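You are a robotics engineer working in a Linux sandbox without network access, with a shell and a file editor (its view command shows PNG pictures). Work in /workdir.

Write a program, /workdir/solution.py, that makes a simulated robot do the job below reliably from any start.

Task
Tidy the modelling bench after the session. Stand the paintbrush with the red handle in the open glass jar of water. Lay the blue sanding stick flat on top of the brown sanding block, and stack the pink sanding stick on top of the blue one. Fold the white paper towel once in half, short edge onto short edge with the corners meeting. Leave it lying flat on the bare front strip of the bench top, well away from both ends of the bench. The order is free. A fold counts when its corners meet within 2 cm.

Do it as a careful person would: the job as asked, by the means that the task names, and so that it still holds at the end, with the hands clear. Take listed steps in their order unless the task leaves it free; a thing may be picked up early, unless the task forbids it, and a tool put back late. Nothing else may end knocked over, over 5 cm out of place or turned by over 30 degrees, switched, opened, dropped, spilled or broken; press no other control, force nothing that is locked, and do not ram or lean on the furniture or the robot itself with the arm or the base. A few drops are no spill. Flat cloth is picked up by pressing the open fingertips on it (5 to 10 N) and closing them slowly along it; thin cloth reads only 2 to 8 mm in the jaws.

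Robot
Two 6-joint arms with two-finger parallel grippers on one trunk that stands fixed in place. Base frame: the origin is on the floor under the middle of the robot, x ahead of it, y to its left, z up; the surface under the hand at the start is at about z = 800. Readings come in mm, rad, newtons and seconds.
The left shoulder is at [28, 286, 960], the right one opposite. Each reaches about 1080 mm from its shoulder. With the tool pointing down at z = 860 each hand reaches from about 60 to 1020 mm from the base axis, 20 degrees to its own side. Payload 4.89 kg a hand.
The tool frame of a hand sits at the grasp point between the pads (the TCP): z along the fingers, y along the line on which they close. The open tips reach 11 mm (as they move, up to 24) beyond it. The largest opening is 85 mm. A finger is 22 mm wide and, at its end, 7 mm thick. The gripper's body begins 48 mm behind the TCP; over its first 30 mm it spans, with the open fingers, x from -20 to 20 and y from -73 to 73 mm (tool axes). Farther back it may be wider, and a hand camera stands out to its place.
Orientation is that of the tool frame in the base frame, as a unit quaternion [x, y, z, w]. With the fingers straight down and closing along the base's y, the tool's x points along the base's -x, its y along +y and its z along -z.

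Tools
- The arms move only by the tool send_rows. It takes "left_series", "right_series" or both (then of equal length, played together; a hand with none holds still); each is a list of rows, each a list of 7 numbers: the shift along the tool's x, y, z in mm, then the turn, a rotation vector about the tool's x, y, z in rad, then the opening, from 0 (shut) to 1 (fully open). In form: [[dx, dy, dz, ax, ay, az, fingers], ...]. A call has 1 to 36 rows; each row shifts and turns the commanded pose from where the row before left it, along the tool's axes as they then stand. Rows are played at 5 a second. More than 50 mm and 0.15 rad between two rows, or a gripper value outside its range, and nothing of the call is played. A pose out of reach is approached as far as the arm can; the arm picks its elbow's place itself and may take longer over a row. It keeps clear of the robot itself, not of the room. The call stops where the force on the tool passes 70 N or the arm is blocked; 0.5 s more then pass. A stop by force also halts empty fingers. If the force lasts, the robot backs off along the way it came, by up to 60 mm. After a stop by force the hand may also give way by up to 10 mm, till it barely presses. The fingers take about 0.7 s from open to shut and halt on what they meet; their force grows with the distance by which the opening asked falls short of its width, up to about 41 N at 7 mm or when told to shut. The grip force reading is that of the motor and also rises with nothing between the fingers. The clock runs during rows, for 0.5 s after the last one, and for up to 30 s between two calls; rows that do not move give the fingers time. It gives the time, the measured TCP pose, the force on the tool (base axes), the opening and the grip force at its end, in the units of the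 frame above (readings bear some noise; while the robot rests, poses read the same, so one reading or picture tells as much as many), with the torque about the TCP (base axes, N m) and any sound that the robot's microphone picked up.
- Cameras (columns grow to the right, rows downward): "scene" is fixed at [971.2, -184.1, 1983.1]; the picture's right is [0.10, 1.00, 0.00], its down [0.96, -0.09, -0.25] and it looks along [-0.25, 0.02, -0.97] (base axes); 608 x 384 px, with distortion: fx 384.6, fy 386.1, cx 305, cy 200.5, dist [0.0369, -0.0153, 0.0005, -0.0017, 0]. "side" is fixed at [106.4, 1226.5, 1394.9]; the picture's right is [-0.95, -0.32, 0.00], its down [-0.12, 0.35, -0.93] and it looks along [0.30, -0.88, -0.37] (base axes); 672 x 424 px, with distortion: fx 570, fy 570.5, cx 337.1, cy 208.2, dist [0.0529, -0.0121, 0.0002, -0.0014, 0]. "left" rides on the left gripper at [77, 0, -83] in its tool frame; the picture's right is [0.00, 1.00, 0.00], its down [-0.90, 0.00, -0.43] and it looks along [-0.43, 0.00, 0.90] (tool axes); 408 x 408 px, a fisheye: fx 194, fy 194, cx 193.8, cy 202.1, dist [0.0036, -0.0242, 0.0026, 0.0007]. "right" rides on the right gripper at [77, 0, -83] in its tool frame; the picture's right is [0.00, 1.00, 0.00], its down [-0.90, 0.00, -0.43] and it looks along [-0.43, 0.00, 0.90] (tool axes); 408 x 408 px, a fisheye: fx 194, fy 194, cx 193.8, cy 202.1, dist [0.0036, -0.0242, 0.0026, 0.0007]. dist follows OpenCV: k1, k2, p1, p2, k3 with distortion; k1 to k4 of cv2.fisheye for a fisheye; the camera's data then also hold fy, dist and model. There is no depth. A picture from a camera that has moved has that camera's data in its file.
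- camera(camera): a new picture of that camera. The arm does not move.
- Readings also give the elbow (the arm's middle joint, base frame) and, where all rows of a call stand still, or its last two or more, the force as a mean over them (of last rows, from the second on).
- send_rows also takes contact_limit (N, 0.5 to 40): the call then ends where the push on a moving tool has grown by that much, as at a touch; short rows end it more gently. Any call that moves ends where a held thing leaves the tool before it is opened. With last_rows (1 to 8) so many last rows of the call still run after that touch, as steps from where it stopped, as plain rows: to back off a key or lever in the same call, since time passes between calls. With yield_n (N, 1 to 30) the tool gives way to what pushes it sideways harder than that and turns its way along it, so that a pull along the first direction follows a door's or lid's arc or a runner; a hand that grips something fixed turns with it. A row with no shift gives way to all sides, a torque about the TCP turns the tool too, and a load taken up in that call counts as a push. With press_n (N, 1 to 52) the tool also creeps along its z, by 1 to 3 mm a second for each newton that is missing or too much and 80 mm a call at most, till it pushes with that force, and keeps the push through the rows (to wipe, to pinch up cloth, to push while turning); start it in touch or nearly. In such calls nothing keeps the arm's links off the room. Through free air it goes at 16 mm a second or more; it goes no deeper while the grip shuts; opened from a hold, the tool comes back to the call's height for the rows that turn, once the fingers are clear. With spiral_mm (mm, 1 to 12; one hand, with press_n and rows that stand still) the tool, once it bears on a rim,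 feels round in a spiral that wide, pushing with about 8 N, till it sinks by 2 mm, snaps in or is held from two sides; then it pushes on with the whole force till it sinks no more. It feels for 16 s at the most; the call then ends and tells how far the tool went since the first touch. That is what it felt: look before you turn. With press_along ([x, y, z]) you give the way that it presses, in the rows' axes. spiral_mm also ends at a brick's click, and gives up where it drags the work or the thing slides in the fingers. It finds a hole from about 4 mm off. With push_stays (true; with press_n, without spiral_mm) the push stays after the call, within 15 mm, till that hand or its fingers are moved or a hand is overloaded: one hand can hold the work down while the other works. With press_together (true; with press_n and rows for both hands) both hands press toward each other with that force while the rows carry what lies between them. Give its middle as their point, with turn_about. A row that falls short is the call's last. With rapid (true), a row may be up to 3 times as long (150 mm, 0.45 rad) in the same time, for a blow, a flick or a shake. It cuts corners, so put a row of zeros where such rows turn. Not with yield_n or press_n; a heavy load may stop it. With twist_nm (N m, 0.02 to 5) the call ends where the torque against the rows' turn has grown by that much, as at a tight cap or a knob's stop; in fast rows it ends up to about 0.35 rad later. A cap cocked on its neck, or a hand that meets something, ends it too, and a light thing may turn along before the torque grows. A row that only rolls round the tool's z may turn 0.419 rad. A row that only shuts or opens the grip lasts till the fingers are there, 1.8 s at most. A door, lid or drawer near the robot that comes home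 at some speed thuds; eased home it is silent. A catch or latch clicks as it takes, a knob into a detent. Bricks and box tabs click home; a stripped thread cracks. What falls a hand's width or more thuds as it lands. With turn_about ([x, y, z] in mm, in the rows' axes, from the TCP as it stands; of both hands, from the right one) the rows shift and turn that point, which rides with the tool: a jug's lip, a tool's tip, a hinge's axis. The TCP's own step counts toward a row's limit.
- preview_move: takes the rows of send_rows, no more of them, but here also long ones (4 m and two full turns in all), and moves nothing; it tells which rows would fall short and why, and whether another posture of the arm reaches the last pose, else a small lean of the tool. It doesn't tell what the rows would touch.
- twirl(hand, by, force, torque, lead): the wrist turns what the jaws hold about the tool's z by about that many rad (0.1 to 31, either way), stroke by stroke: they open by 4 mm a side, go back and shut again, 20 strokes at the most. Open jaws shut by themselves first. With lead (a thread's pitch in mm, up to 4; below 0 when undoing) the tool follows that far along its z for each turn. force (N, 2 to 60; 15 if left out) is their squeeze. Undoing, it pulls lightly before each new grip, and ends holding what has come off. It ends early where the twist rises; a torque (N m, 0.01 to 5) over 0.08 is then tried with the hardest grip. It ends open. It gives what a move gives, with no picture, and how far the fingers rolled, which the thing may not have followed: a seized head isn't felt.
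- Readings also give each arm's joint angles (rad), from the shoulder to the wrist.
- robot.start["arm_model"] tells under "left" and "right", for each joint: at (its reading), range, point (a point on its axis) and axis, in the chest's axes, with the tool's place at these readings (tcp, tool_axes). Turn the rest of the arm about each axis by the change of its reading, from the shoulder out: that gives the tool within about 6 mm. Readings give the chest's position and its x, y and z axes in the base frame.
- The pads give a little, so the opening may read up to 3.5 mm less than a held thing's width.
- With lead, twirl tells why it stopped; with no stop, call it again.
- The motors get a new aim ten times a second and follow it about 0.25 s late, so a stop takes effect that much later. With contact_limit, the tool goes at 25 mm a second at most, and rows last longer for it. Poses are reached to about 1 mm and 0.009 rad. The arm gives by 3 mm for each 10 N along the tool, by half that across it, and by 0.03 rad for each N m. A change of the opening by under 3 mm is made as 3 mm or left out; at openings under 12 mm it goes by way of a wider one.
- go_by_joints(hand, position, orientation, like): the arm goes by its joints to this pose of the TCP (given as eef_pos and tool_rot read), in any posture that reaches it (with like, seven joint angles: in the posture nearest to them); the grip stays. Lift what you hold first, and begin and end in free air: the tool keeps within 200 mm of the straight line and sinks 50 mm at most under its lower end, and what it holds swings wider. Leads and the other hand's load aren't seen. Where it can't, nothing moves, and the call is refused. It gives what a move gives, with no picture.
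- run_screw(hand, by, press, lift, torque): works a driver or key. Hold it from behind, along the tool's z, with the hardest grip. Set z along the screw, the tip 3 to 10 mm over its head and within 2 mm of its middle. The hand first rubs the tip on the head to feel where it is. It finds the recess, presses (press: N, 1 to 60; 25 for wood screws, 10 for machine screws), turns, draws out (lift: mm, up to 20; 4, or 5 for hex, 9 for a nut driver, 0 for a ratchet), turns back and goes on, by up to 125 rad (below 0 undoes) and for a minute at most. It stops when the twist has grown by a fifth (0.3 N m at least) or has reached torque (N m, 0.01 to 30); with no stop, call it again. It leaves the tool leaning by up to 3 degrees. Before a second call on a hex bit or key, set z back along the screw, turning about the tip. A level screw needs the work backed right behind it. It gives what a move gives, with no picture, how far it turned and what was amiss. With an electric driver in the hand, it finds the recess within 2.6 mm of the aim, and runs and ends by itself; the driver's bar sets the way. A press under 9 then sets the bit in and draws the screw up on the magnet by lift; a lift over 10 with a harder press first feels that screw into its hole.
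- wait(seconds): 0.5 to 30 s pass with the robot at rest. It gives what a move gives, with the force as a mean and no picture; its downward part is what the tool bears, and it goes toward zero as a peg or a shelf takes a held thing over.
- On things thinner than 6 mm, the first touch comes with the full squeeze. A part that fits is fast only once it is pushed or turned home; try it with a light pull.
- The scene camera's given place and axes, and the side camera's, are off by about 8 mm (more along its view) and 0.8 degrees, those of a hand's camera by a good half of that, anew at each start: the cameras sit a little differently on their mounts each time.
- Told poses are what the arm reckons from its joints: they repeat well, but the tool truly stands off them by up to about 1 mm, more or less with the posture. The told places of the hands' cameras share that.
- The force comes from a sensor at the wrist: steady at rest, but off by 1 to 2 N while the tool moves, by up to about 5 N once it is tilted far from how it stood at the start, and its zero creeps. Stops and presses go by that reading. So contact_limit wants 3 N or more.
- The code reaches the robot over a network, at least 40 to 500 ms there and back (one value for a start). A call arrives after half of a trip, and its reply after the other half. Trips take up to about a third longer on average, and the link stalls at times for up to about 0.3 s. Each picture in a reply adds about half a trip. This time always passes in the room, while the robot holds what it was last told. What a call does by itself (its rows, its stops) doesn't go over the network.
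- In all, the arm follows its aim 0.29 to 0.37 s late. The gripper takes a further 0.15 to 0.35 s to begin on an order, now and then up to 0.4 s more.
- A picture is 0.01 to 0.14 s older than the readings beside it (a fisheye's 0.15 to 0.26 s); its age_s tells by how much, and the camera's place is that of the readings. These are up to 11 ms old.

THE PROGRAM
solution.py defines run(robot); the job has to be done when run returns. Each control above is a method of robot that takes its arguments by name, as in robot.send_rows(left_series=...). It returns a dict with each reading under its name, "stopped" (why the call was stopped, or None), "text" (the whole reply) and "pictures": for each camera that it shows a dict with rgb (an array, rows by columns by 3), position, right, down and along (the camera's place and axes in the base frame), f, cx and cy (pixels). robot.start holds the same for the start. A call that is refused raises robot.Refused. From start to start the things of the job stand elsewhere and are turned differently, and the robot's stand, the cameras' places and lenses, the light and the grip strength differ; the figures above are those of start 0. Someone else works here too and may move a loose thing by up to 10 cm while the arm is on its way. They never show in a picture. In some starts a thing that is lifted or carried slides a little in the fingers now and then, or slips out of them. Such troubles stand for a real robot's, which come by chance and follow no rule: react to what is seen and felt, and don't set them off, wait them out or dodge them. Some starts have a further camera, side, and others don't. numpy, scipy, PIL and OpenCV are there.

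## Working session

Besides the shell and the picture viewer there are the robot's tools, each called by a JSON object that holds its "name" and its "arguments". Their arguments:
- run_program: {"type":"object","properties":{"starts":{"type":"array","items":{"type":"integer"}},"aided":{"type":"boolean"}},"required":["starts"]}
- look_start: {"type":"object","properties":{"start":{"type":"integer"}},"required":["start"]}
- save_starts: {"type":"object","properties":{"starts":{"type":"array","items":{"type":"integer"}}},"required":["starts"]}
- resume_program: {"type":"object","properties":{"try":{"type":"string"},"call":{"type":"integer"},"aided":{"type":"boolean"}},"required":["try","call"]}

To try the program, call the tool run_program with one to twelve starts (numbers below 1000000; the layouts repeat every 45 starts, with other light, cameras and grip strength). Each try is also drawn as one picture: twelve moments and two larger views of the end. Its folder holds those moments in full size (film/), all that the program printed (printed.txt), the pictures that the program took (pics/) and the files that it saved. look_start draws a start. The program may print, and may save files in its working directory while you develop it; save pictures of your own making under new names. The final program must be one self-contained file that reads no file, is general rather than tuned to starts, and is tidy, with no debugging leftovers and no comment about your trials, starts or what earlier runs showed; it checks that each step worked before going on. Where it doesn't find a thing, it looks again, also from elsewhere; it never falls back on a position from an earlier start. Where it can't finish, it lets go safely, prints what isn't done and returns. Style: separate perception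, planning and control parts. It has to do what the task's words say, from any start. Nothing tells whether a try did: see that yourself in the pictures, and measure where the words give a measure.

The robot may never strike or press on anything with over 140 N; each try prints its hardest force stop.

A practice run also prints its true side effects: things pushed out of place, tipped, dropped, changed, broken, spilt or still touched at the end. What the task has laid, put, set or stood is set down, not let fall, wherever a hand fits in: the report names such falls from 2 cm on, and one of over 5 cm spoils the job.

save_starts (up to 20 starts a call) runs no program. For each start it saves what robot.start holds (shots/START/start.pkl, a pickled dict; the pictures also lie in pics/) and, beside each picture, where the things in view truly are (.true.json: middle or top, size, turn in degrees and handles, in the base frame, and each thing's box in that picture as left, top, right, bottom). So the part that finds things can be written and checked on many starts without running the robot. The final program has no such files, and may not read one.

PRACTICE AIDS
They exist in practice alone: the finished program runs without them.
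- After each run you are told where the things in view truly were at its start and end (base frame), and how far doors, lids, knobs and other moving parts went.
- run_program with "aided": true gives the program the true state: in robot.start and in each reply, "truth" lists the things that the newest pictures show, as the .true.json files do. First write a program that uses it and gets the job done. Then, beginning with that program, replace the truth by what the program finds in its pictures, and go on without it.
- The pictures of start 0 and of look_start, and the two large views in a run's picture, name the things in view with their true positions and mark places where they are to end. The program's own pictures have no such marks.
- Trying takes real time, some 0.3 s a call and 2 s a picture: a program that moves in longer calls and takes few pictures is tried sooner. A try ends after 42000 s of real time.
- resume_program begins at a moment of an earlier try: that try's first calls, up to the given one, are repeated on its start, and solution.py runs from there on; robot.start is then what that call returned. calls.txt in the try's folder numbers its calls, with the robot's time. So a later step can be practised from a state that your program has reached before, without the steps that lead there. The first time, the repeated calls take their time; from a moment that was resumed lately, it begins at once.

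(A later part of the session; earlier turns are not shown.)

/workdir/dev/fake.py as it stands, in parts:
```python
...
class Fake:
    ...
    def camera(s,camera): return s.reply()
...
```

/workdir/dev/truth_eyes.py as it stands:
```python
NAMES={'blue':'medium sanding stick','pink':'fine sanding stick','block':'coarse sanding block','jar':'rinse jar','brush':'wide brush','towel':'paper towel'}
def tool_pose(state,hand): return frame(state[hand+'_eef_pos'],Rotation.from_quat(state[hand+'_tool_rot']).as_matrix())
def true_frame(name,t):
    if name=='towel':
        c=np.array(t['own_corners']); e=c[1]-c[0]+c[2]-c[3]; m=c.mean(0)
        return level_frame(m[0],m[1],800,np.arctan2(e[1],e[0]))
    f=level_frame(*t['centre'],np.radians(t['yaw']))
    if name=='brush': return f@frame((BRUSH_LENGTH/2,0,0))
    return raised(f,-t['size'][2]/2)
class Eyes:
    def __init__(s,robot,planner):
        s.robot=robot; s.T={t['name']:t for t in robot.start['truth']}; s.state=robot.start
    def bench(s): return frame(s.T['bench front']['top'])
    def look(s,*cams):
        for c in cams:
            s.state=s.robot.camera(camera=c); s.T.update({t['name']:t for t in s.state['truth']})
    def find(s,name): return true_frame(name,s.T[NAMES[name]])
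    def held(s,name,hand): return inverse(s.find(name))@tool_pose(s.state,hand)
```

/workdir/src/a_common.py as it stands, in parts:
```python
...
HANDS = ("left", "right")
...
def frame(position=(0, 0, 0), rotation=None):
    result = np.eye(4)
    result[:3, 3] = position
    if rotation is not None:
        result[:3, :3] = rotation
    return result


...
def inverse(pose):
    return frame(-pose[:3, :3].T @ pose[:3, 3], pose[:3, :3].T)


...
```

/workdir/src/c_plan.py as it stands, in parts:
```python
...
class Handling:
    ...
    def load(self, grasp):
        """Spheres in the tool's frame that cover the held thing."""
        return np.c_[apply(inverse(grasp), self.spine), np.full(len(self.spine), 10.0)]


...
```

```bash
cd /workdir; cat dev/e3.py dev/x_core.py dev/geo.py dev/common.py dev/sheet.py
```

```text
def own(b,tag,cams=('left','right','side')):
    r=None
    for c in cams:
        if c=='side' and 'side' not in b.r.start['pictures']: continue
        x=b.r.camera(camera=c); r=truth(x,'paper towel') or r
    if r is None: print(tag,'no truth'); return
    c=np.array(r['own_corners'])
    print('  >>',tag,(c-b.o).astype(int).tolist(),'top',r['top_z'],'open',r['lies_open'],'gaps',np.linalg.norm(c[0]-c[1]).round(),np.linalg.norm(c[3]-c[2]).round(),b.last['left_grip_width'],b.last['right_grip_width'])
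    return c
def reach(w): return 24-(57.15-np.sqrt(57.15**2-(w/2-5)**2))
def run(robot):
    t0=time.time()
    b=Bot(robot)
    key=round(robot.start['left_eef_pos'][0],1)
    V=VARS.get(key,VARS['d']); print('variant',V)
    W=V['W']; side=V['side']; dr=V['dir']
    b.o=np.array(truth(robot.start,'bench front')['top'])
    c=np.array(truth(robot.start,'paper towel')['own_corners'])
    u=(c[1]-c[0]); u[2]=0; u/=np.linalg.norm(u); v=np.array([-u[1],u[0],0]); a=np.arctan2(u[1],u[0]); Z=np.array([0,0,1.])
    R={'left':orient(a-np.pi/2),'right':orient(a+np.pi/2)}
    flat=lambda p:np.array([p[0],p[1],800.])
    P={'left':flat(c[2]+c[3])*[.5,.5,1]-v*side+u*V['err'],'right':flat(c[1]+c[0])*[.5,.5,1]+v*side+u*V['err']}
    H=('left','right')
    def both(f,tag,w=None,pitch=0,rc=24,**kw):
        g={}
        for h in H:
            Q=Rot.from_rotvec(v*dr*pitch).as_matrix()@R[h]
            g[h]=(f(h)-Q[:,2]*rc,Q,w)
        b.go(g,tag,**kw)
    both(lambda h:P[h]+Z*100,'above',W)
    both(lambda h:P[h]+Z*8,'low',W,rc=reach(W))
    b.go({h:(None,None,W) for h in H},'press',n=6,press_n=V['F'])
    b.go({h:(b.pose(h)[0]+u*.3,None,0) for h in H},'pinch',n=12,press_n=V['F'])
    own(b,'pinched',('left',))
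    L=139-W/2
    both(lambda h:P[h]+Z*(L+15),'lift',0,step=15)
    both(lambda h:P[h]+Z*(L+15)-u*dr*90,'back',0,step=15)
    own(b,'lifted')
    tr={}
    for h in H:
        ps=[]
        for t in np.linspace(0,1,25)[1:]:
            Q=Rot.from_rotvec(v*dr*V['pitch']*t).as_matrix()@R[h]
            ps.append((P[h]+u*dr*(-90+130*t)+Z*((L+15)*(1-t)+8*t)-Q[:,2]*24,Q))
        tr[h]=(ps,[0]*len(ps))
    b.play(tr,'lay')
    own(b,'laid')
    b.go({h:(None,None,14) for h in H},'open',n=1)
    both(lambda h:P[h]+u*dr*70+Z*30,'away',14,pitch=V['pitch'],step=8)
    both(lambda h:P[h]+Z*120,'up',60)
    own(b,'end')
    print('real',time.time()-t0)
D=dict(W=52,side=16,F=8,pitch=0.7,dir=1,err=0)
VARS={'d':D,542.6:{**D,'pitch':0.01,'err':3},545.6:{**D,'dir':-1,'err':-3},459.4:{**D,'W':60,'err':6,'side':22}}
import time, json, pickle
import numpy as np, cv2
from scipy.spatial.transform import Rotation as Rot
DOWN=np.diag([-1.,1.,-1.])
def orient(yaw,tilt=(0,0)):
    return Rot.from_rotvec([tilt[0],tilt[1],0]).as_matrix()@Rot.from_rotvec([0,0,yaw]).as_matrix()@DOWN
class Bot:
    def __init__(s,robot):
        s.r=robot; s.last=robot.start; s.open={h:min(1,robot.start[h+'_grip_width']/85) for h in('left','right')}
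    def pose(s,h): return np.array(s.last[h+'_eef_pos']),Rot.from_quat(s.last[h+'_tool_rot']).as_matrix()
    def show(s,tag):
        r=s.last
        open("log.txt","a").write(" ".join(map(str,[tag,'t=%.1f'%r['time_s'],'stop=',r['stopped'],*[f"| {h[0]} {r[h+'_eef_pos']} F{r[h+'_wrist_force']} w{r[h+'_grip_width']} g{r[h+'_grasp_force']}" for h in("left","right")]]))+"\n")
    def rows(s,h,poses,opens):
        p,R=s.pose(h); out=[]
        for (q,Q),o in zip(poses,opens):
            out.append([*(R.T@(q-p)),*Rot.from_matrix(R.T@Q).as_rotvec(),float(o)]); p,R=q,Q
        return [[float(x) for x in r] for r in out]
    def play(s,tracks,tag='',**kw):
        n=len(next(iter(tracks.values()))[0])
        for i in range(0,n,36):
            a={h+'_series':s.rows(h,P[i:i+36],O[i:i+36]) for h,(P,O) in tracks.items()}
            s.last=s.r.send_rows(**a,**kw)
            for h,(P,O) in tracks.items(): s.open[h]=O[min(i+35,n-1)]
            s.show(tag)
            if s.last['stopped']: break
    def go(s,goals,tag='',step=40,turn=.12,n=1,**kw):
        # goals: hand -> (p,R,opening mm)
        for h,(q,Q,o) in goals.items():
            p,R=s.pose(h)
            q=p if q is None else np.array(q,float); Q=R if Q is None else Q
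            n=max(n,int(np.ceil(np.linalg.norm(q-p)/step)),int(np.ceil(Rot.from_matrix(R.T@Q).magnitude()/turn)))
        tr={}
        for h,(q,Q,o) in goals.items():
            p,R=s.pose(h); q=p if q is None else np.array(q,float); Q=R if Q is None else Q
            rv=Rot.from_matrix(R.T@Q).as_rotvec(); o0=s.open[h]; o1=o0 if o is None else o/85
            ts=np.arange(1,n+1)/n
            tr[h]=([(p+(q-p)*t,R@Rot.from_rotvec(rv*t).as_matrix()) for t in ts],[o0+(o1-o0)*t for t in ts])
        s.play(tr,tag,**kw)
    def cam(s,*names):
        for c in names: r=s.r.camera(camera=c)
        return r
def truth(r,name):
    for t in r.get('truth',[]):
        if t['name']==name: return t
import numpy as np, cv2
class View:
    def __init__(s,p):
        s.rgb=np.asarray(p['rgb']) if 'rgb' in p else None; s.pos=np.array(p['position'],float)
        s.R=np.array([p['right'],p['down'],p['along']],float)
        s.f=np.array([p['f'],p.get('fy',p['f'])]); s.c=np.array([p['cx'],p['cy']]); s.k=np.array(p.get('dist',[0]*5),float); s.fish=p.get('model')=='fisheye'
    def project(s,P):
        q=(np.asarray(P,float)-s.pos)@s.R.T
        if s.fish:
            r=np.hypot(q[...,0],q[...,1])+1e-9; t=np.arctan2(r,q[...,2]); t2=t*t; k=s.k
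            d=t*(1+t2*(k[0]+t2*(k[1]+t2*(k[2]+t2*k[3]))))/r
            return q[...,:2]*d[...,None]*s.f+s.c
        z=np.maximum(q[...,2],1e-3); x=q[...,0]/z; y=q[...,1]/z; r2=np.minimum(x*x+y*y,2.5); k1,k2,p1,p2,k3=s.k
        g=1+r2*(k1+r2*(k2+r2*k3))
        return np.stack([x*g+2*p1*x*y+p2*(r2+2*x*x),y*g+p1*(r2+2*y*y)+2*p2*x*y],-1)*s.f+s.c
    def ray(s,uv):
        uv=np.asarray(uv,float).reshape(-1,1,2); K=np.array([[s.f[0],0,s.c[0]],[0,s.f[1],s.c[1]],[0,0,1]])
        n=(cv2.fisheye.undistortPoints(uv,K,s.k) if s.fish else cv2.undistortPoints(uv,K,s.k)).reshape(-1,2)
        d=np.c_[n,np.ones(len(n))]@s.R
        return d/np.linalg.norm(d,axis=1,keepdims=True)
    def hit(s,uv,z):
        d=s.ray(uv); return s.pos+d*((z-s.pos[2])/d[:,2])[:,None]
    def top(s,x0,x1,y0,y1,z,res):
        # picture: up = +x, left = +y
        X,Y=np.meshgrid(np.arange(x1,x0,-res),np.arange(y1,y0,-res),indexing='ij')
        uv=s.project(np.stack([X,Y,np.full_like(X,z,dtype=float)],-1)).astype(np.float32)
        return cv2.remap(s.rgb,uv[...,0],uv[...,1],cv2.INTER_CUBIC)
def tri(rays):
    A=np.zeros((3,3)); b=np.zeros(3)
    for o,d in rays:
        M=np.eye(3)-np.outer(d,d); A+=M; b+=M@o
    p=np.linalg.solve(A,b); return p,[round(float(np.linalg.norm(np.cross(p-o,d))),1) for o,d in rays]
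import pickle, json, glob, os, numpy as np, cv2
def load(s):
    d=pickle.load(open(f'/workdir/shots/{s}/start.pkl','rb'))
    T={}
    for f in glob.glob(f'/workdir/shots/{s}/pics/*.true.json'):
        for t in json.load(open(f))['things']: T.setdefault(t['name'],t)
    return d,T
def save(name,rgb): cv2.imwrite(f'/workdir/view/{name}.png',np.ascontiguousarray(rgb[...,::-1]))
def tile(ims,n):
    h=max(i.shape[0] for i in ims); w=max(i.shape[1] for i in ims)
    r=(len(ims)+n-1)//n
    o=np.zeros((r*h,n*w,3),np.uint8)
    for k,i in enumerate(ims):
        if i.ndim==2: i=np.dstack([i]*3)
        o[k//n*h:k//n*h+i.shape[0],k%n*w:k%n*w+i.shape[1]]=i
    return o
def label(im,t):
    im=np.ascontiguousarray(im).copy(); cv2.putText(im,str(t),(4,16),0,0.55,(0,0,0),3); cv2.putText(im,str(t),(4,16),0,0.55,(255,255,0),1); return im
import sys
from common import *
# usage: sheet.py run[,run] cols scale crop(x0,y0,x1,y1[/side crop] or -) names...
n=int(sys.argv[2]); sc=float(sys.argv[3]); crop=sys.argv[4]
ims=[]
for run in sys.argv[1].split(','):
  run=(glob.glob(f'/workdir/runs/{run}') or glob.glob(f'/workdir/runs/{run}*'))[0]
  for nm in sys.argv[5:]:
    nm,_,sl=nm.partition('@')
    fs=sorted(glob.glob(f'{run}/pics/{nm}*.png') or glob.glob(f'{run}/{nm}*.png'))
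    if sl: fs=eval(f'fs[{sl}]'); fs=fs if isinstance(fs,list) else [fs]
    for f in fs:
        im=cv2.imread(f)[...,::-1]
        if crop!='-':
            c=crop.split('/'); c=c[-1] if 'side' in f or 'scene' in f else c[0]
            x0,y0,x1,y1=map(int,c.split(',')); im=im[y0:y1,x0:x1]
        ims.append(label(cv2.resize(im,None,fx=sc,fy=sc,interpolation=cv2.INTER_CUBIC),run.split('start')[-1]+':'+os.path.basename(f)[:-4]))
save('sheet',tile(ims,n))
```

```bash
cd /workdir; cat src/a_common.py dev/truth_eyes.py src/c_kin.py src/c_plan.py src/d_control.py src/e_job.py dev/logger.py > solution.py; cd dev; python3 fake.py 0 1 2 4 8 28
```

```text
0 0.6s sim 140s blue r direct 0.30 0 | pink l relay 0.00 0 | pink r direct 0.30 0 | brush r direct 0.00 0.30 -117
1 0.5s sim 101s blue r direct 0.15 0 | pink r direct -0.30 0 | brush r direct 0.00 0.30 -117
2 0.6s sim 105s blue r direct 0.00 0 | pink r direct 0.15 0 | brush r direct 0.00 0.30 -117
4 0.7s sim 141s blue r direct 0.00 0 | pink l relay 0.00 0 | pink r direct 0.00 0 | brush r direct 0.00 0.30 -117
8 1.1s sim 119s blue r direct 0.00 15 | TROUBLE no free way for the right hand | blue r direct 0.00 15 | pink r direct 0.30 0 | brush r direct 0.00 0.30 -117
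28 1.6s sim 135s blue r direct 0.45 0 | TROUBLE no free way for the right hand | blue l direct 0.30 0 | TROUBLE the blue has moved | blue r direct 0.00 0 | TROUBLE the blue has moved | blue r direct 0.00 0 | pink r direct 0.00 0 | brush r direct 0.00 0.15 -117
```

{"name": "run_program", "arguments": {"starts": [0,1,2,26], "aided": true}}

```text
start 0: the program crashed; ended at 38 s after 26 calls; force stops 0; side effects: sanding stick is still touched; picture: runs/007_start0/film.png
truly, at the start (base frame, mm): wide brush middle [520.0, -399.0, 804.0], turned 165.0 degrees; rinse jar middle [661.0, -426.0, 837.0], turned -100.0 degrees; medium sanding stick middle [467.0, 245.0, 804.0], turned 130.0 degrees; coarse sanding block middle [967.0, -163.0, 817.0], turned -157.0 degrees; fine sanding stick middle [528.0, 447.0, 804.0], turned 157.0 degrees; paper towel middle [570.0, 0.0, 801.0], its own corners [[436.0, -86.0, 803.0], [714.0, -69.0, 804.0], [705.0, 86.0, 800.0], [426.0, 69.0, 803.0]], 100% lying open; bench front top [545.0, -50.0, 800.0], turned -90.0 degrees; booth fan switch middle [804.0, -536.0, 831.0], turned to -13.0 degrees (shut -13.0, open 13.0); booth light switch middle [804.0, -564.0, 831.0], turned to -13.0 degrees (shut -13.0, open 13.0); round brush middle [801.0, -444.0, 804.0], turned 4.0 degrees; fine brush middle [810.0, -477.0, 804.0], turned 7.0 degrees; display base middle [780.0, -325.0, 810.0], turned -90.0 degrees; twin booster model middle [803.0, 47.0, 818.0], turned -126.0 degrees; unpainted model wing middle [750.0, 375.0, 802.0], turned -95.0 degrees; black clamp handle middle [825.0, 305.0, 807.0], turned to -0.0 degrees (shut 0.0, open 40.0); spring clamp middle [837.0, 317.0, 807.0], turned -52.0 degrees
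truly, at the end (base frame, mm): wide brush middle [520.0, -399.0, 804.0], turned 165.0 degrees; rinse jar middle [661.0, -426.0, 837.0], turned -100.0 degrees; medium sanding stick middle [467.0, 245.0, 833.0], turned 130.0 degrees; coarse sanding block middle [967.0, -163.0, 817.0], turned -157.0 degrees; fine sanding stick middle [528.0, 447.0, 804.0], turned 157.0 degrees; paper towel middle [570.0, 0.0, 801.0], its own corners [[436.0, -86.0, 803.0], [714.0, -69.0, 804.0], [705.0, 86.0, 800.0], [426.0, 69.0, 803.0]], 100% lying open; bench front top [545.0, -50.0, 800.0], turned -90.0 degrees; unpainted model wing middle [750.0, 375.0, 802.0], turned -95.0 degrees; stirring stick middle [715.0, 470.0, 801.0], turned -87.0 degrees; paint shaker plug middle [550.0, 803.0, 880.0], turned 0.0 degrees; black clamp handle middle [825.0, 305.0, 807.0], turned to -0.0 degrees (shut 0.0, open 40.0); spring clamp middle [837.0, 317.0, 807.0], turned -52.0 degrees; twin booster model middle [803.0, 47.0, 818.0], turned -126.0 degrees; flat sandpaper middle [856.0, 301.0, 800.0], its own corners [[829.0, 316.0, 800.0], [851.0, 271.0, 800.0], [882.0, 287.0, 800.0], [860.0, 331.0, 800.0]], 100% lying open; coarse sanding stick middle [775.0, 520.0, 804.0], turned -93.0 degrees; paint shaker cord middle [666.0, 704.0, 807.0]
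truly, parts that move: booth fan switch turns from -13 (shut) to 13 (open) degrees: -13 at the start, -13 to -13 on the way, -13 at the end; booth light switch turns from -13 (shut) to 13 (open) degrees: -13 at the start, -13 to -13 on the way, -13 at the end; black clamp handle turns from 0 (shut) to 40 (open) degrees: -0 at the start, -0 to -0 on the way, -0 at the end
blue r direct 0.30 0
touch 0.5 width 16.1
real 121 cpu 1
Traceback (most recent call last):
  File "solution.py", line 778, in run
    try: _run(r)
         ~~~~^^^
  File "solution.py", line 752, in run
    if step():
       ~~~~^^
  File "solution.py", line 749, in <lambda>
    for step in (lambda: job.move_stick("blue"), lambda: job.move_stick("pink"), job.stand_brush):
                         ~~~~~~~~~~~~~~^^^^^^^^
  File "solution.py", line 688, in move_stick
    grasp = self.pick(hand, name, STICK_HANDLING, approach)
  File "solution.py", line 663, in pick
    return eyes.held(name, hand)
           ~~~~~~~~~^^^^^^^^^^^^
  File "solution.py", line 134, in held
    def held(s,name,hand): return inverse(s.find(name))@tool_pose(s.state,hand)
                                                        ~~~~~~~~~^^^^^^^^^^^^^^
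  File "solution.py", line 118, in tool_pose
    def tool_pose(state,hand): return frame(state[hand+'_eef_pos'],Rotation.from_quat(state[hand+'_tool_rot']).as_matrix())
                                            ~~~~~^^^^^^^^^^^^^^^^^
KeyError: 'right_eef_pos'

start 1: the program crashed; ended at 48 s after 26 calls; force stops 0; side effects: sanding stick is still touched; picture: runs/007_start1/film.png
truly, at the start (base frame, mm): wide brush middle [714.0, -342.0, 804.0], turned 94.0 degrees; rinse jar middle [583.0, -463.0, 837.0], turned -12.0 degrees; medium sanding stick middle [500.0, 365.0, 804.0], turned -144.0 degrees; coarse sanding block middle [893.0, -247.0, 817.0], turned 168.0 degrees; fine sanding stick middle [665.0, 289.0, 804.0], turned -149.0 degrees; paper towel middle [620.0, -50.0, 801.0], its own corners [[486.0, -136.0, 803.0], [764.0, -119.0, 804.0], [755.0, 36.0, 800.0], [476.0, 19.0, 803.0]], 100% lying open; bench front top [595.0, -100.0, 800.0], turned -90.0 degrees; display base middle [830.0, -375.0, 810.0], turned -90.0 degrees
truly, at the end (base frame, mm): wide brush middle [714.0, -342.0, 804.0], turned 94.0 degrees; rinse jar middle [583.0, -463.0, 837.0], turned -12.0 degrees; medium sanding stick middle [499.0, 365.0, 833.0], turned -144.0 degrees; coarse sanding block middle [893.0, -247.0, 817.0], turned 168.0 degrees; fine sanding stick middle [665.0, 289.0, 804.0], turned -149.0 degrees; paper towel middle [620.0, -50.0, 801.0], its own corners [[486.0, -136.0, 803.0], [764.0, -119.0, 804.0], [755.0, 36.0, 800.0], [476.0, 19.0, 803.0]], 100% lying open; bench front top [595.0, -100.0, 800.0], turned -90.0 degrees; stirring stick middle [765.0, 420.0, 801.0], turned -87.0 degrees; unpainted model wing middle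 [800.0, 325.0, 802.0], turned -95.0 degrees; coarse sanding stick middle [825.0, 470.0, 804.0], turned -93.0 degrees; paint shaker plug middle [600.0, 753.0, 880.0], turned 0.0 degrees; paint shaker cord middle [716.0, 654.0, 807.0]; shaker switch middle [848.0, 516.0, 832.0], turned to -13.0 degrees (shut -13.0, open 13.0); black clamp handle middle [875.0, 255.0, 807.0], turned to -0.0 degrees (shut 0.0, open 40.0); spring clamp middle [887.0, 267.0, 807.0], turned -52.0 degrees; primed model wing middle [915.0, 390.0, 802.0], turned -82.0 degrees
truly, parts that move: black clamp handle turns from 0 (shut) to 40 (open) degrees: -0 at the start, -0 to -0 on the way, -0 at the end; booth fan switch turns from -13 (shut) to 13 (open) degrees: -13 at the start, -13 to -13 on the way, -13 at the end; booth light switch turns from -13 (shut) to 13 (open) degrees: -13 at the start, -13 to -13 on the way, -13 at the end; shaker switch turns from -13 (shut) to 13 (open) degrees: -13 at the start, -13 to -13 on the way, -13 at the end
blue r direct 0.15 0
touch 0.3 width 15.9
real 149 cpu 1
Traceback (most recent call last):
  File "solution.py", line 778, in run
    try: _run(r)
         ~~~~^^^
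  File "solution.py", line 752, in run
    if step():
       ~~~~^^
  File "solution.py", line 749, in <lambda>
    for step in (lambda: job.move_stick("blue"), lambda: job.move_stick("pink"), job.stand_brush):
                         ~~~~~~~~~~~~~~^^^^^^^^
  File "solution.py", line 688, in move_stick
    grasp = self.pick(hand, name, STICK_HANDLING, approach)
  File "solution.py", line 663, in pick
    return eyes.held(name, hand)
           ~~~~~~~~~^^^^^^^^^^^^
  File "solution.py", line 134, in held
    def held(s,name,hand): return inverse(s.find(name))@tool_pose(s.state,hand)
                                                        ~~~~~~~~~^^^^^^^^^^^^^^
  File "solution.py", line 118, in tool_pose
    def tool_pose(state,hand): return frame(state[hand+'_eef_pos'],Rotation.from_quat(state[hand+'_tool_rot']).as_matrix())
                                            ~~~~~^^^^^^^^^^^^^^^^^
KeyError: 'right_eef_pos'

start 2: the program crashed; ended at 41 s after 26 calls; force stops 0; side effects: sanding stick is still touched; picture: runs/007_start2/film.png
truly, at the start (base frame, mm): wide brush middle [471.0, -525.0, 804.0], turned 105.0 degrees; rinse jar middle [505.0, -261.0, 837.0], turned 9.0 degrees; medium sanding stick middle [540.0, 305.0, 804.0], turned -174.0 degrees; coarse sanding block middle [769.0, -172.0, 817.0], turned -15.0 degrees; fine sanding stick middle [336.0, 405.0, 804.0], turned 120.0 degrees; paper towel middle [470.0, -50.0, 801.0], its own corners [[336.0, -136.0, 803.0], [614.0, -119.0, 804.0], [605.0, 36.0, 800.0], [326.0, 19.0, 803.0]], 100% lying open; bench front top [445.0, -100.0, 800.0], turned -90.0 degrees; display base middle [680.0, -375.0, 810.0], turned -90.0 degrees; round brush middle [701.0, -494.0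, 804.0], turned 4.0 degrees; fine brush middle [710.0, -527.0, 804.0], turned 7.0 degrees; booth light switch middle [703.0, -614.0, 831.0], turned to -13.0 degrees (shut -13.0, open 13.0); thinner cap middle [985.0, -455.0, 918.0], turned -80.0 degrees; cement brush cap middle [975.0, -375.0, 831.0], turned -98.0 degrees; twin booster model middle [703.0, -4.0, 818.0], turned -126.0 degrees
truly, at the end (base frame, mm): wide brush middle [471.0, -525.0, 804.0], turned 105.0 degrees; rinse jar middle [505.0, -261.0, 837.0], turned 9.0 degrees; medium sanding stick middle [540.0, 306.0, 833.0], turned -174.0 degrees; coarse sanding block middle [769.0, -172.0, 817.0], turned -15.0 degrees; fine sanding stick middle [336.0, 405.0, 804.0], turned 120.0 degrees; paper towel middle [470.0, -50.0, 801.0], its own corners [[336.0, -136.0, 803.0], [614.0, -119.0, 804.0], [605.0, 36.0, 800.0], [326.0, 19.0, 803.0]], 100% lying open; bench front top [445.0, -100.0, 800.0], turned -90.0 degrees; unpainted model wing middle [650.0, 325.0, 802.0], turned -95.0 degrees; stirring stick middle [615.0, 420.0, 801.0], turned -87.0 degrees; black clamp handle middle [725.0, 255.0, 807.0], turned to -0.0 degrees (shut 0.0, open 40.0); spring clamp middle [737.0, 267.0, 807.0], turned -52.0 degrees; coarse sanding stick middle [675.0, 470.0, 804.0], turned -93.0 degrees; flat sandpaper middle [756.0, 251.0, 800.0], its own corners [[729.0, 266.0, 800.0], [751.0, 221.0, 800.0], [782.0, 236.0, 800.0], [760.0, 281.0, 800.0]], 100% lying open; primed model wing middle [765.0, 390.0, 802.0], turned -82.0 degrees; masking tape strip middle [761.0, 420.0, 805.0], turned -82.0 degrees; shaker switch middle [698.0, 516.0, 832.0], turned to -13.0 degrees (shut -13.0, open 13.0)
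truly, parts that move: booth light switch turns from -13 (shut) to 13 (open) degrees: -13 at the start, -13 to -13 on the way, -13 at the end; black clamp handle turns from 0 (shut) to 40 (open) degrees: -0 at the start, -0 to -0 on the way, -0 at the end; booth fan switch turns from -13 (shut) to 13 (open) degrees: -13 at the start, -13 to -13 on the way, -13 at the end; shaker switch turns from -13 (shut) to 13 (open) degrees: -13 at the start, -13 to -13 on the way, -13 at the end
blue r direct 0.00 0
touch 0.6 width 15.5
real 139 cpu 1
Traceback (most recent call last):
  File "solution.py", line 778, in run
    try: _run(r)
         ~~~~^^^
  File "solution.py", line 752, in run
    if step():
       ~~~~^^
  File "solution.py", line 749, in <lambda>
    for step in (lambda: job.move_stick("blue"), lambda: job.move_stick("pink"), job.stand_brush):
                         ~~~~~~~~~~~~~~^^^^^^^^
  File "solution.py", line 688, in move_stick
    grasp = self.pick(hand, name, STICK_HANDLING, approach)
  File "solution.py", line 663, in pick
    return eyes.held(name, hand)
           ~~~~~~~~~^^^^^^^^^^^^
  File "solution.py", line 134, in held
    def held(s,name,hand): return inverse(s.find(name))@tool_pose(s.state,hand)
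                                                        ~~~~~~~~~^^^^^^^^^^^^^^
  File "solution.py", line 118, in tool_pose
    def tool_pose(state,hand): return frame(state[hand+'_eef_pos'],Rotation.from_quat(state[hand+'_tool_rot']).as_matrix())
                                            ~~~~~^^^^^^^^^^^^^^^^^
KeyError: 'right_eef_pos'

start 26: the program crashed; ended at 48 s after 26 calls; force stops 0; side effects: sanding stick is still touched; picture: runs/007_start26/film.png
truly, at the start (base frame, mm): wide brush middle [285.0, -489.0, 804.0], turned -85.0 degrees; rinse jar middle [372.0, -360.0, 837.0], turned 38.0 degrees; medium sanding stick middle [300.0, 397.0, 804.0], turned 61.0 degrees; coarse sanding block middle [827.0, -101.0, 817.0], turned -172.0 degrees; fine sanding stick middle [510.0, 265.0, 804.0], turned 118.0 degrees; paper towel middle [420.0, 0.0, 801.0], its own corners [[286.0, -86.0, 803.0], [564.0, -69.0, 804.0], [555.0, 86.0, 800.0], [276.0, 69.0, 803.0]], 100% lying open; bench front top [395.0, -50.0, 800.0], turned -90.0 degrees; round brush middle [651.0, -444.0, 804.0], turned 4.0 degrees; booth fan switch middle [654.0, -536.0, 831.0], turned to -13.0 degrees (shut -13.0, open 13.0); display base middle [630.0, -325.0, 810.0], turned -90.0 degrees; fine brush middle [660.0, -477.0, 804.0], turned 7.0 degrees; booth light switch middle [654.0, -564.0, 831.0], turned to -13.0 degrees (shut -13.0, open 13.0); thinner cap middle [935.0, -405.0, 918.0], turned -80.0 degrees; twin booster model middle [653.0, 47.0, 818.0], turned -126.0 degrees; thinner bottle middle [935.0, -405.0, 861.0], turned -80.0 degrees; cement brush cap middle [925.0, -325.0, 831.0], turned -98.0 degrees
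truly, at the end (base frame, mm): wide brush middle [285.0, -489.0, 804.0], turned -85.0 degrees; rinse jar middle [372.0, -360.0, 837.0], turned 38.0 degrees; medium sanding stick middle [300.0, 397.0, 834.0], turned 61.0 degrees; coarse sanding block middle [827.0, -101.0, 817.0], turned -172.0 degrees; fine sanding stick middle [510.0, 265.0, 804.0], turned 118.0 degrees; paper towel middle [420.0, 0.0, 801.0], its own corners [[286.0, -86.0, 803.0], [564.0, -69.0, 804.0], [555.0, 86.0, 800.0], [276.0, 69.0, 803.0]], 100% lying open; bench front top [395.0, -50.0, 800.0], turned -90.0 degrees; stirring stick middle [565.0, 470.0, 801.0], turned -87.0 degrees; unpainted model wing middle [600.0, 375.0, 802.0], turned -95.0 degrees; coarse sanding stick middle [625.0, 520.0, 804.0], turned -93.0 degrees; booth light switch middle [654.0, -564.0, 831.0], turned to -13.0 degrees (shut -13.0, open 13.0); fine brush middle [660.0, -477.0, 804.0], turned 7.0 degrees; round brush middle [651.0, -444.0, 804.0], turned 4.0 degrees; shaker switch middle [648.0, 566.0, 832.0], turned to -13.0 degrees (shut -13.0, open 13.0); black clamp handle middle [675.0, 305.0, 807.0], turned to -0.0 degrees (shut 0.0, open 40.0); vice jaw middle [332.0, -840.0, 850.0], slid to 0.0 (shut 0.0, open 80.0)
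truly, parts that move: booth fan switch turns from -13 (shut) to 13 (open) degrees: -13 at the start, -13 to -13 on the way, -13 at the end; booth light switch turns from -13 (shut) to 13 (open) degrees: -13 at the start, -13 to -13 on the way, -13 at the end; black clamp handle turns from 0 (shut) to 40 (open) degrees: -0 at the start, -0 to -0 on the way, -0 at the end; shaker switch turns from -13 (shut) to 13 (open) degrees: -13 at the start, -13 to -13 on the way, -13 at the end; vice jaw slides from 0 (shut) to 80 (open) mm: 0 at the start, 0 to 0 on the way, 0 at the end
blue l direct 0.45 0
touch 0.4 width 16.7
real 156 cpu 1
Traceback (most recent call last):
  File "solution.py", line 778, in run
    try: _run(r)
         ~~~~^^^
  File "solution.py", line 752, in run
    if step():
       ~~~~^^
  File "solution.py", line 749, in <lambda>
    for step in (lambda: job.move_stick("blue"), lambda: job.move_stick("pink"), job.stand_brush):
                         ~~~~~~~~~~~~~~^^^^^^^^
  File "solution.py", line 688, in move_stick
    grasp = self.pick(hand, name, STICK_HANDLING, approach)
  File "solution.py", line 663, in pick
    return eyes.held(name, hand)
           ~~~~~~~~~^^^^^^^^^^^^
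  File "solution.py", line 134, in held
    def held(s,name,hand): return inverse(s.find(name))@tool_pose(s.state,hand)
                                                        ~~~~~~~~~^^^^^^^^^^^^^^
  File "solution.py", line 118, in tool_pose
    def tool_pose(state,hand): return frame(state[hand+'_eef_pos'],Rotation.from_quat(state[hand+'_tool_rot']).as_matrix())
                                            ~~~~~^^^^^^^^^^^^^^^^^
KeyError: 'left_eef_pos'
```

```bash
cd /workdir; python3 -c "
import pickle
L=pickle.load(open('runs/007_start0/log.pkl','rb'))
for n,kw,r in L:
    if n=='camera': print(n,kw,list(r.keys()),round(r['real'],1)); 
    elif n=='send_rows': print(n,{k:len(v) if isinstance(v,list) else v for k,v in kw.items()},r['time_s'],round(r['real'],1),r['right_eef_pos'],r['right_wrist_force'],r['right_grip_width'],r['right_grasp_force'],r['stopped'])
print(L[-1][2]['pictures'])
print([t for t in L[-1][2]['truth'] if 'medium' in t['name']])
"; cd dev; python3 sheet.py 007_start0 4 1 - '*_left' '*_right'; ls ../runs/007_start0/pics
```

```text
send_rows {'left_series': 10, 'right_series': 10} 2.8 6.8 [734.9, -174.8, 1053.8] [0.2, 0.4, -0.2] 85.3 0.2 None
camera {'camera': 'left'} ['stopped', 'taken', 'truth', 'pictures', 'real'] 8.3
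camera {'camera': 'right'} ['stopped', 'taken', 'truth', 'pictures', 'real'] 9.4
send_rows {'left_series': 17, 'right_series': 17} 7.2 19.0 [705.3, -175.3, 982.7] [0.5, 1.0, 0.1] 85.3 0.1 None
camera {'camera': 'left'} ['stopped', 'taken', 'truth', 'pictures', 'real'] 20.9
camera {'camera': 'right'} ['stopped', 'taken', 'truth', 'pictures', 'real'] 22.3
send_rows {'left_series': 31, 'right_series': 31} 14.3 42.7 [704.9, -175.1, 983.5] [0.0, -0.1, 0.1] 85.3 0.0 None
camera {'camera': 'left'} ['stopped', 'taken', 'truth', 'pictures', 'real'] 44.4
camera {'camera': 'right'} ['stopped', 'taken', 'truth', 'pictures', 'real'] 45.7
camera {'camera': 'scene'} ['stopped', 'taken', 'truth', 'pictures', 'real'] 47.0
send_rows {'left_series': 15, 'right_series': 15} 18.5 56.1 [570.3, -381.1, 1072.6] [-0.5, 0.1, 0.5] 85.3 0.1 None
camera {'camera': 'left'} ['stopped', 'taken', 'truth', 'pictures', 'real'] 57.3
camera {'camera': 'right'} ['stopped', 'taken', 'truth', 'pictures', 'real'] 58.6
camera {'camera': 'scene'} ['stopped', 'taken', 'truth', 'pictures', 'real'] 59.8
send_rows {'left_series': 8} 21.2 65.7 [570.4, -380.5, 1071.5] [-0.1, 0.5, 0.2] 85.3 0.0 None
send_rows {'right_series': 19} 26.4 80.2 [461.3, 250.7, 902.1] [-0.2, 0.3, 1.0] 53.3 0.0 None
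camera {'camera': 'right'} ['stopped', 'taken', 'truth', 'pictures', 'real'] 81.7
send_rows {'right_series': 5} 28.2 85.7 [463.3, 250.5, 846.4] [-0.7, 0.1, 0.9] 44.5 0.0 None
camera {'camera': 'right'} ['stopped', 'taken', 'truth', 'pictures', 'real'] 86.9
send_rows {'right_series': 3} 29.6 90.9 [462.1, 249.8, 831.1] [-0.6, -0.2, 1.0] 44.5 0.0 None
send_rows {'right_series': 6, 'contact_limit': 3.5} 31.5 96.2 [462.2, 249.8, 824.2] [-0.3, 0.2, 1.3] 44.5 0.5 stopped in row 6 (right hand): the force on the tool changed by as much as was asked; the commanded pose now lies on the row's line, as far along as the tool got
send_rows {'right_series': 1} 32.4 99.8 [462.2, 249.9, 826.9] [-0.7, 0.5, 0.1] 44.5 0.1 None
send_rows {'right_series': 8} 35.7 110.6 [462.2, 249.9, 827.2] [-0.8, 0.4, 0.3] 16.1 22.5 None
send_rows {'right_series': 1} 36.6 113.5 [462.2, 249.9, 827.2] [-0.8, 0.2, 0.1] 16.1 22.9 None
send_rows {'right_series': 5} 38.3 120.1 [462.2, 249.8, 856.8] [-0.3, 0.4, -0.2] 16.1 22.1 None
camera {'camera': 'right'} ['stopped', 'taken', 'truth', 'pictures', 'real'] 121.4
{'right': {'position': array([493.8, 211.6, 957.8]), 'right': array([-0.7669, -0.6418, -0.0028]), 'down': array([-0.6348,  0.7579,  0.1503]), 'along': array([-0.0943,  0.1171, -0.9886]), 'f': 194.0, 'cx': 193.8, 'cy': 202.1, 'fy': 194.0, 'dist': array([ 0.0036, -0.0242,  0.0026,  0.0007]), 'model': 'fisheye', 'age_s': 0.228}}
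[{'name': 'medium sanding stick', 'centre': [467.0, 245.0, 833.0], 'size': [140.0, 19.0, 8.0], 'yaw': 130.0, 'tilt': 0, 'foot_top_z': [829.0, 838.0]}]
000_left.json
000_left.png
000_right.json
000_right.png
000_scene.json
000_scene.png
000_side.json
000_side.png
002_left.json
002_left.png
003_right.json
003_right.png
006_left.json
006_left.png
007_right.json
007_right.png
010_left.json
010_left.png
011_right.json
011_right.png
012_scene.json
012_scene.png
014_left.json
014_left.png
015_right.json
015_right.png
016_scene.json
016_scene.png
020_right.json
020_right.png
022_right.json
022_right.png
031_right.json
031_right.png
```

View /workdir/view/sheet.png

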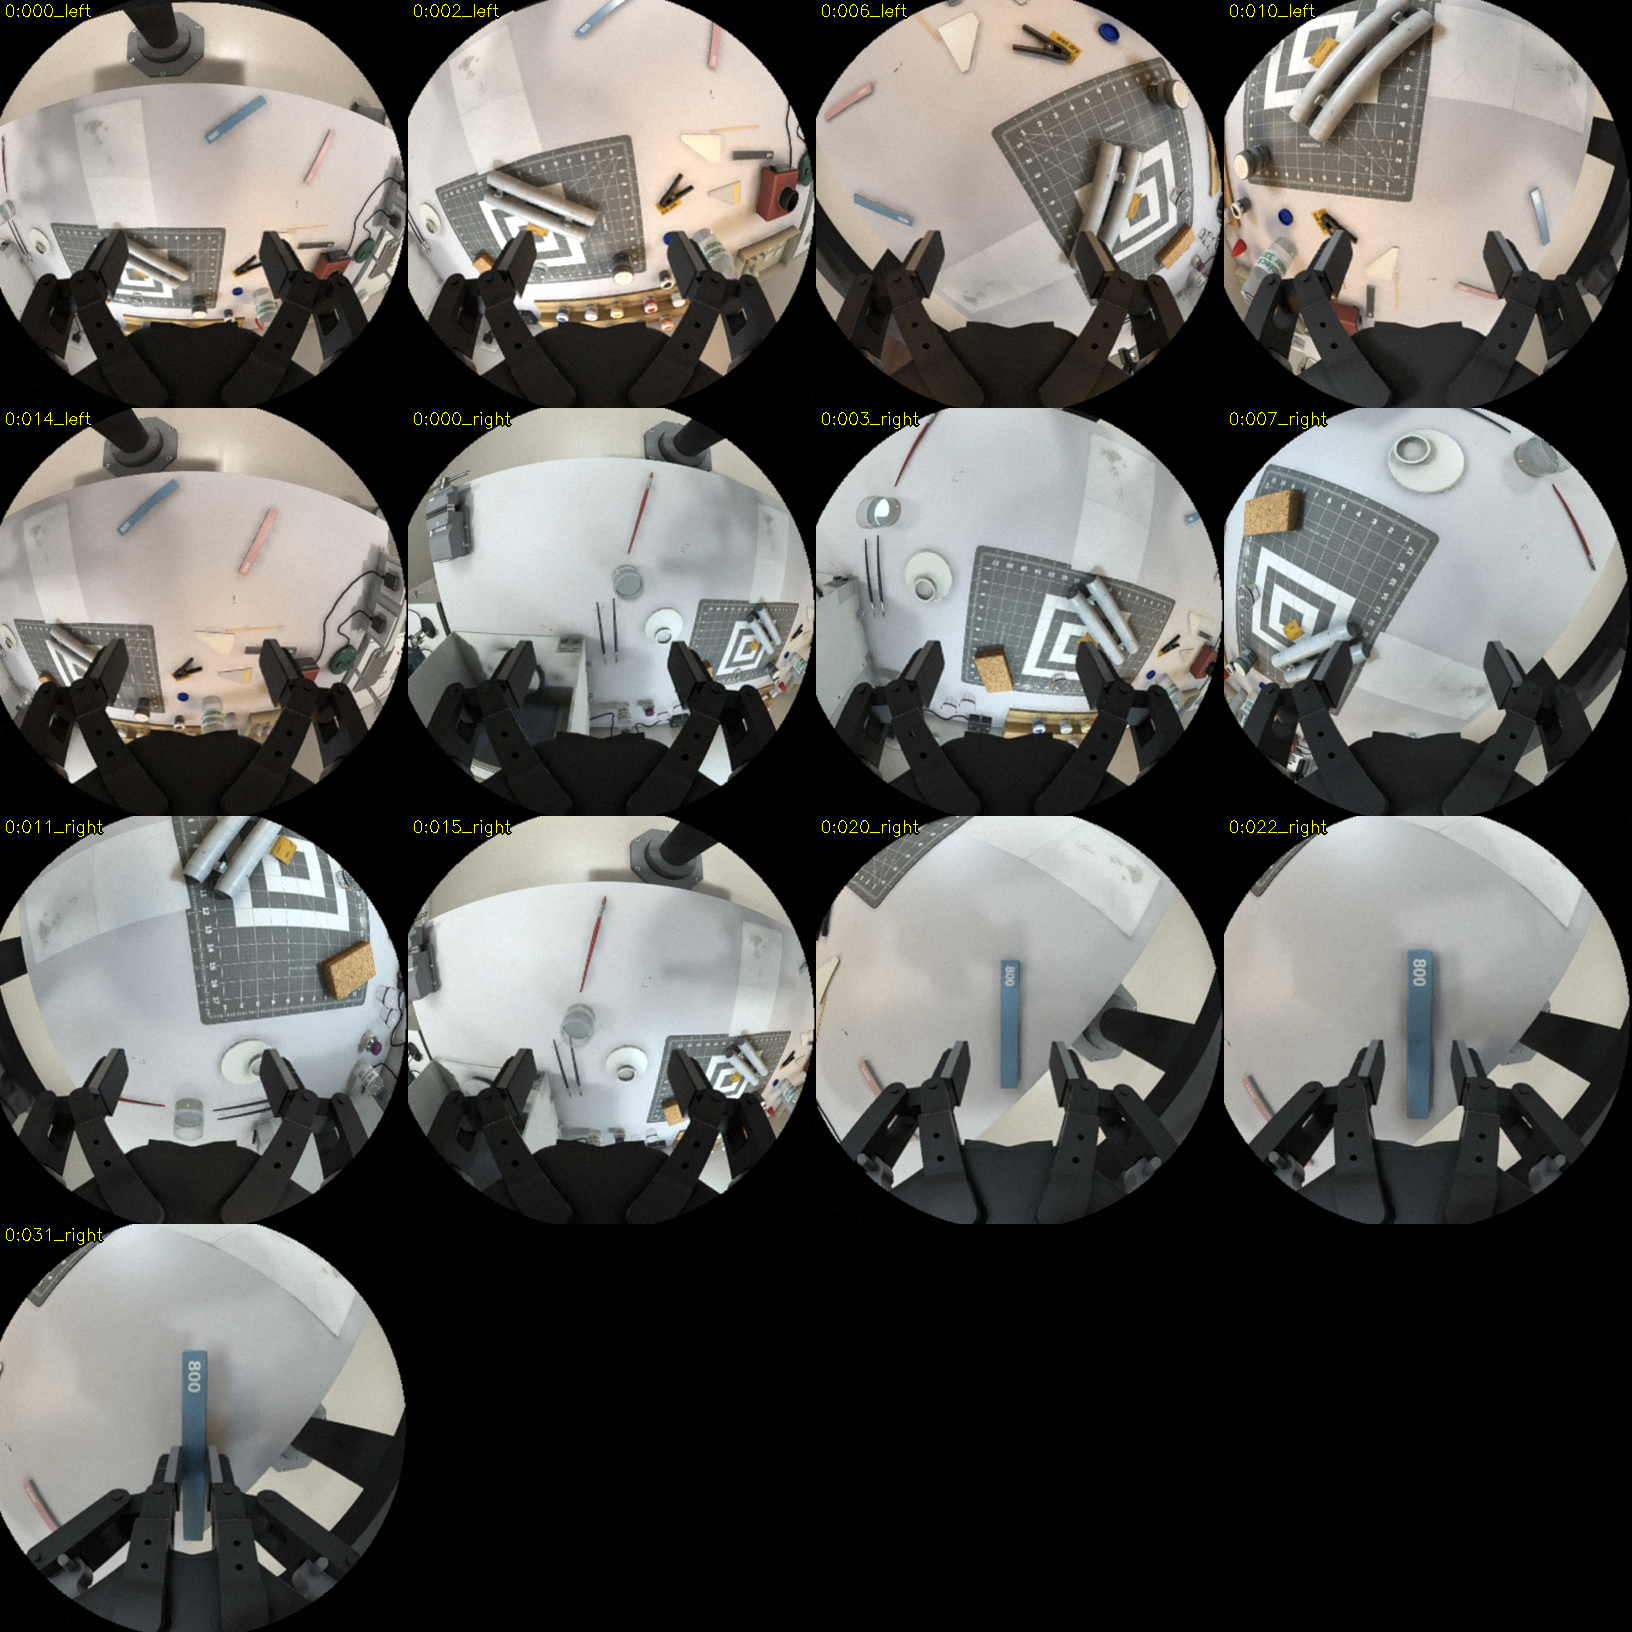

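```bash
cd /workdir
python3 - <<'E'
import re
s=open('dev/truth_eyes.py').read()
s=s.replace("s.state=robot.start\n","s.state=robot.start\n        s.mount={h:inverse(tool_pose(s.state,h))@camf(s.state['pictures'][h]) for h in HANDS}; s.tool={}\n")
s=s.replace("for t in s.state['truth']})","for t in s.state['truth']})\n            if c in HANDS: s.tool[c]=camf(s.state['pictures'][c])@inverse(s.mount[c]) if 'taken' in s.state else tool_pose(s.state,c)")
s=s.replace("@tool_pose(s.state,hand)","@s.tool[hand]")
s=s.replace("class Eyes:","def camf(p): return frame(p['position'],Rotation.from_matrix(np.column_stack([p['right'],p['down'],p['along']])).as_matrix())\nclass Eyes:")
open('dev/truth_eyes.py','w').write(s)
E
cat > dev/aided.sh <<'E'
cd /workdir; cat src/a_common.py dev/truth_eyes.py src/c_kin.py src/c_plan.py src/d_control.py src/e_job.py dev/logger.py > solution.py
E
sh dev/aided.sh; cd dev; python3 fake.py 0
python3 - <<'E'
from common import *
from scipy.spatial.transform import Rotation as R
for s in range(6):
    d,T=load(s)
    for h in('left','right'):
        p=d['pictures'][h]; Q=R.from_quat(d[h+'_tool_rot']).as_matrix()
        print(s,h,(Q.T@(p['position']-np.array(d[h+'_eef_pos']))).round(1),(Q.T@p['along']).round(3),(Q.T@p['right']).round(3),p['f'],p['cx'],p['cy'],p['rgb'].shape,p['dist'])
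E
```

```text
0 0.5s sim 140s blue r direct 0.30 0 | pink l relay 0.00 0 | pink r direct 0.30 0 | brush r direct 0.00 0.30 -117
0 left [ 76.1   0.  -83.4] [-0.43  -0.     0.903] [0.001 1.    0.001] 194.0 193.8 202.1 (408, 408, 3) [ 0.0036 -0.0242  0.0026  0.0007]
0 right [ 76.5   0.  -82.3] [-0.43   0.001  0.903] [ 0.     1.    -0.001] 194.0 193.8 202.1 (408, 408, 3) [ 0.0036 -0.0242  0.0026  0.0007]
1 left [ 76.5  -0.5 -83.4] [-0.43  -0.001  0.903] [-0.     1.     0.001] 194.0 193.8 202.1 (408, 408, 3) [ 0.0036 -0.0242  0.0026  0.0007]
1 right [ 76.6   0.1 -82.5] [-0.43  -0.002  0.903] [-0.001  1.     0.001] 194.0 193.8 202.1 (408, 408, 3) [ 0.0036 -0.0242  0.0026  0.0007]
2 left [ 77.7  -0.2 -83.5] [-0.43   0.     0.903] [-0.001  1.    -0.001] 194.0 193.8 202.1 (408, 408, 3) [ 0.0036 -0.0242  0.0026  0.0007]
2 right [ 77.5  -0.1 -82.2] [-0.43   0.002  0.903] [-0.     1.    -0.002] 194.0 193.8 202.1 (408, 408, 3) [ 0.0036 -0.0242  0.0026  0.0007]
3 left [ 77.6  -0.5 -83.6] [-0.431 -0.     0.902] [-0.001  1.    -0.   ] 194.0 193.8 202.1 (408, 408, 3) [ 0.0036 -0.0242  0.0026  0.0007]
3 right [ 77.5  -0.4 -81.9] [-0.43   0.001  0.903] [-0.     1.    -0.001] 194.0 193.8 202.1 (408, 408, 3) [ 0.0036 -0.0242  0.0026  0.0007]
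4 left [ 77.5   0.2 -83.2] [-0.432  0.     0.902] [-0.001  1.    -0.001] 194.0 193.8 202.1 (408, 408, 3) [ 0.0036 -0.0242  0.0026  0.0007]
4 right [ 77.3  -0.2 -82.3] [-0.432  0.001  0.902] [ 0.001  1.    -0.   ] 194.0 193.8 202.1 (408, 408, 3) [ 0.0036 -0.0242  0.0026  0.0007]
5 left [ 77.3   0.2 -83.2] [-0.431 -0.     0.902] [-0.001  1.    -0.   ] 194.0 193.8 202.1 (408, 408, 3) [ 0.0036 -0.0242  0.0026  0.0007]
5 right [ 77.3   0.5 -82.4] [-0.432 -0.002  0.902] [-0.001  1.     0.001] 194.0 193.8 202.1 (408, 408, 3) [ 0.0036 -0.0242  0.0026  0.0007]
```

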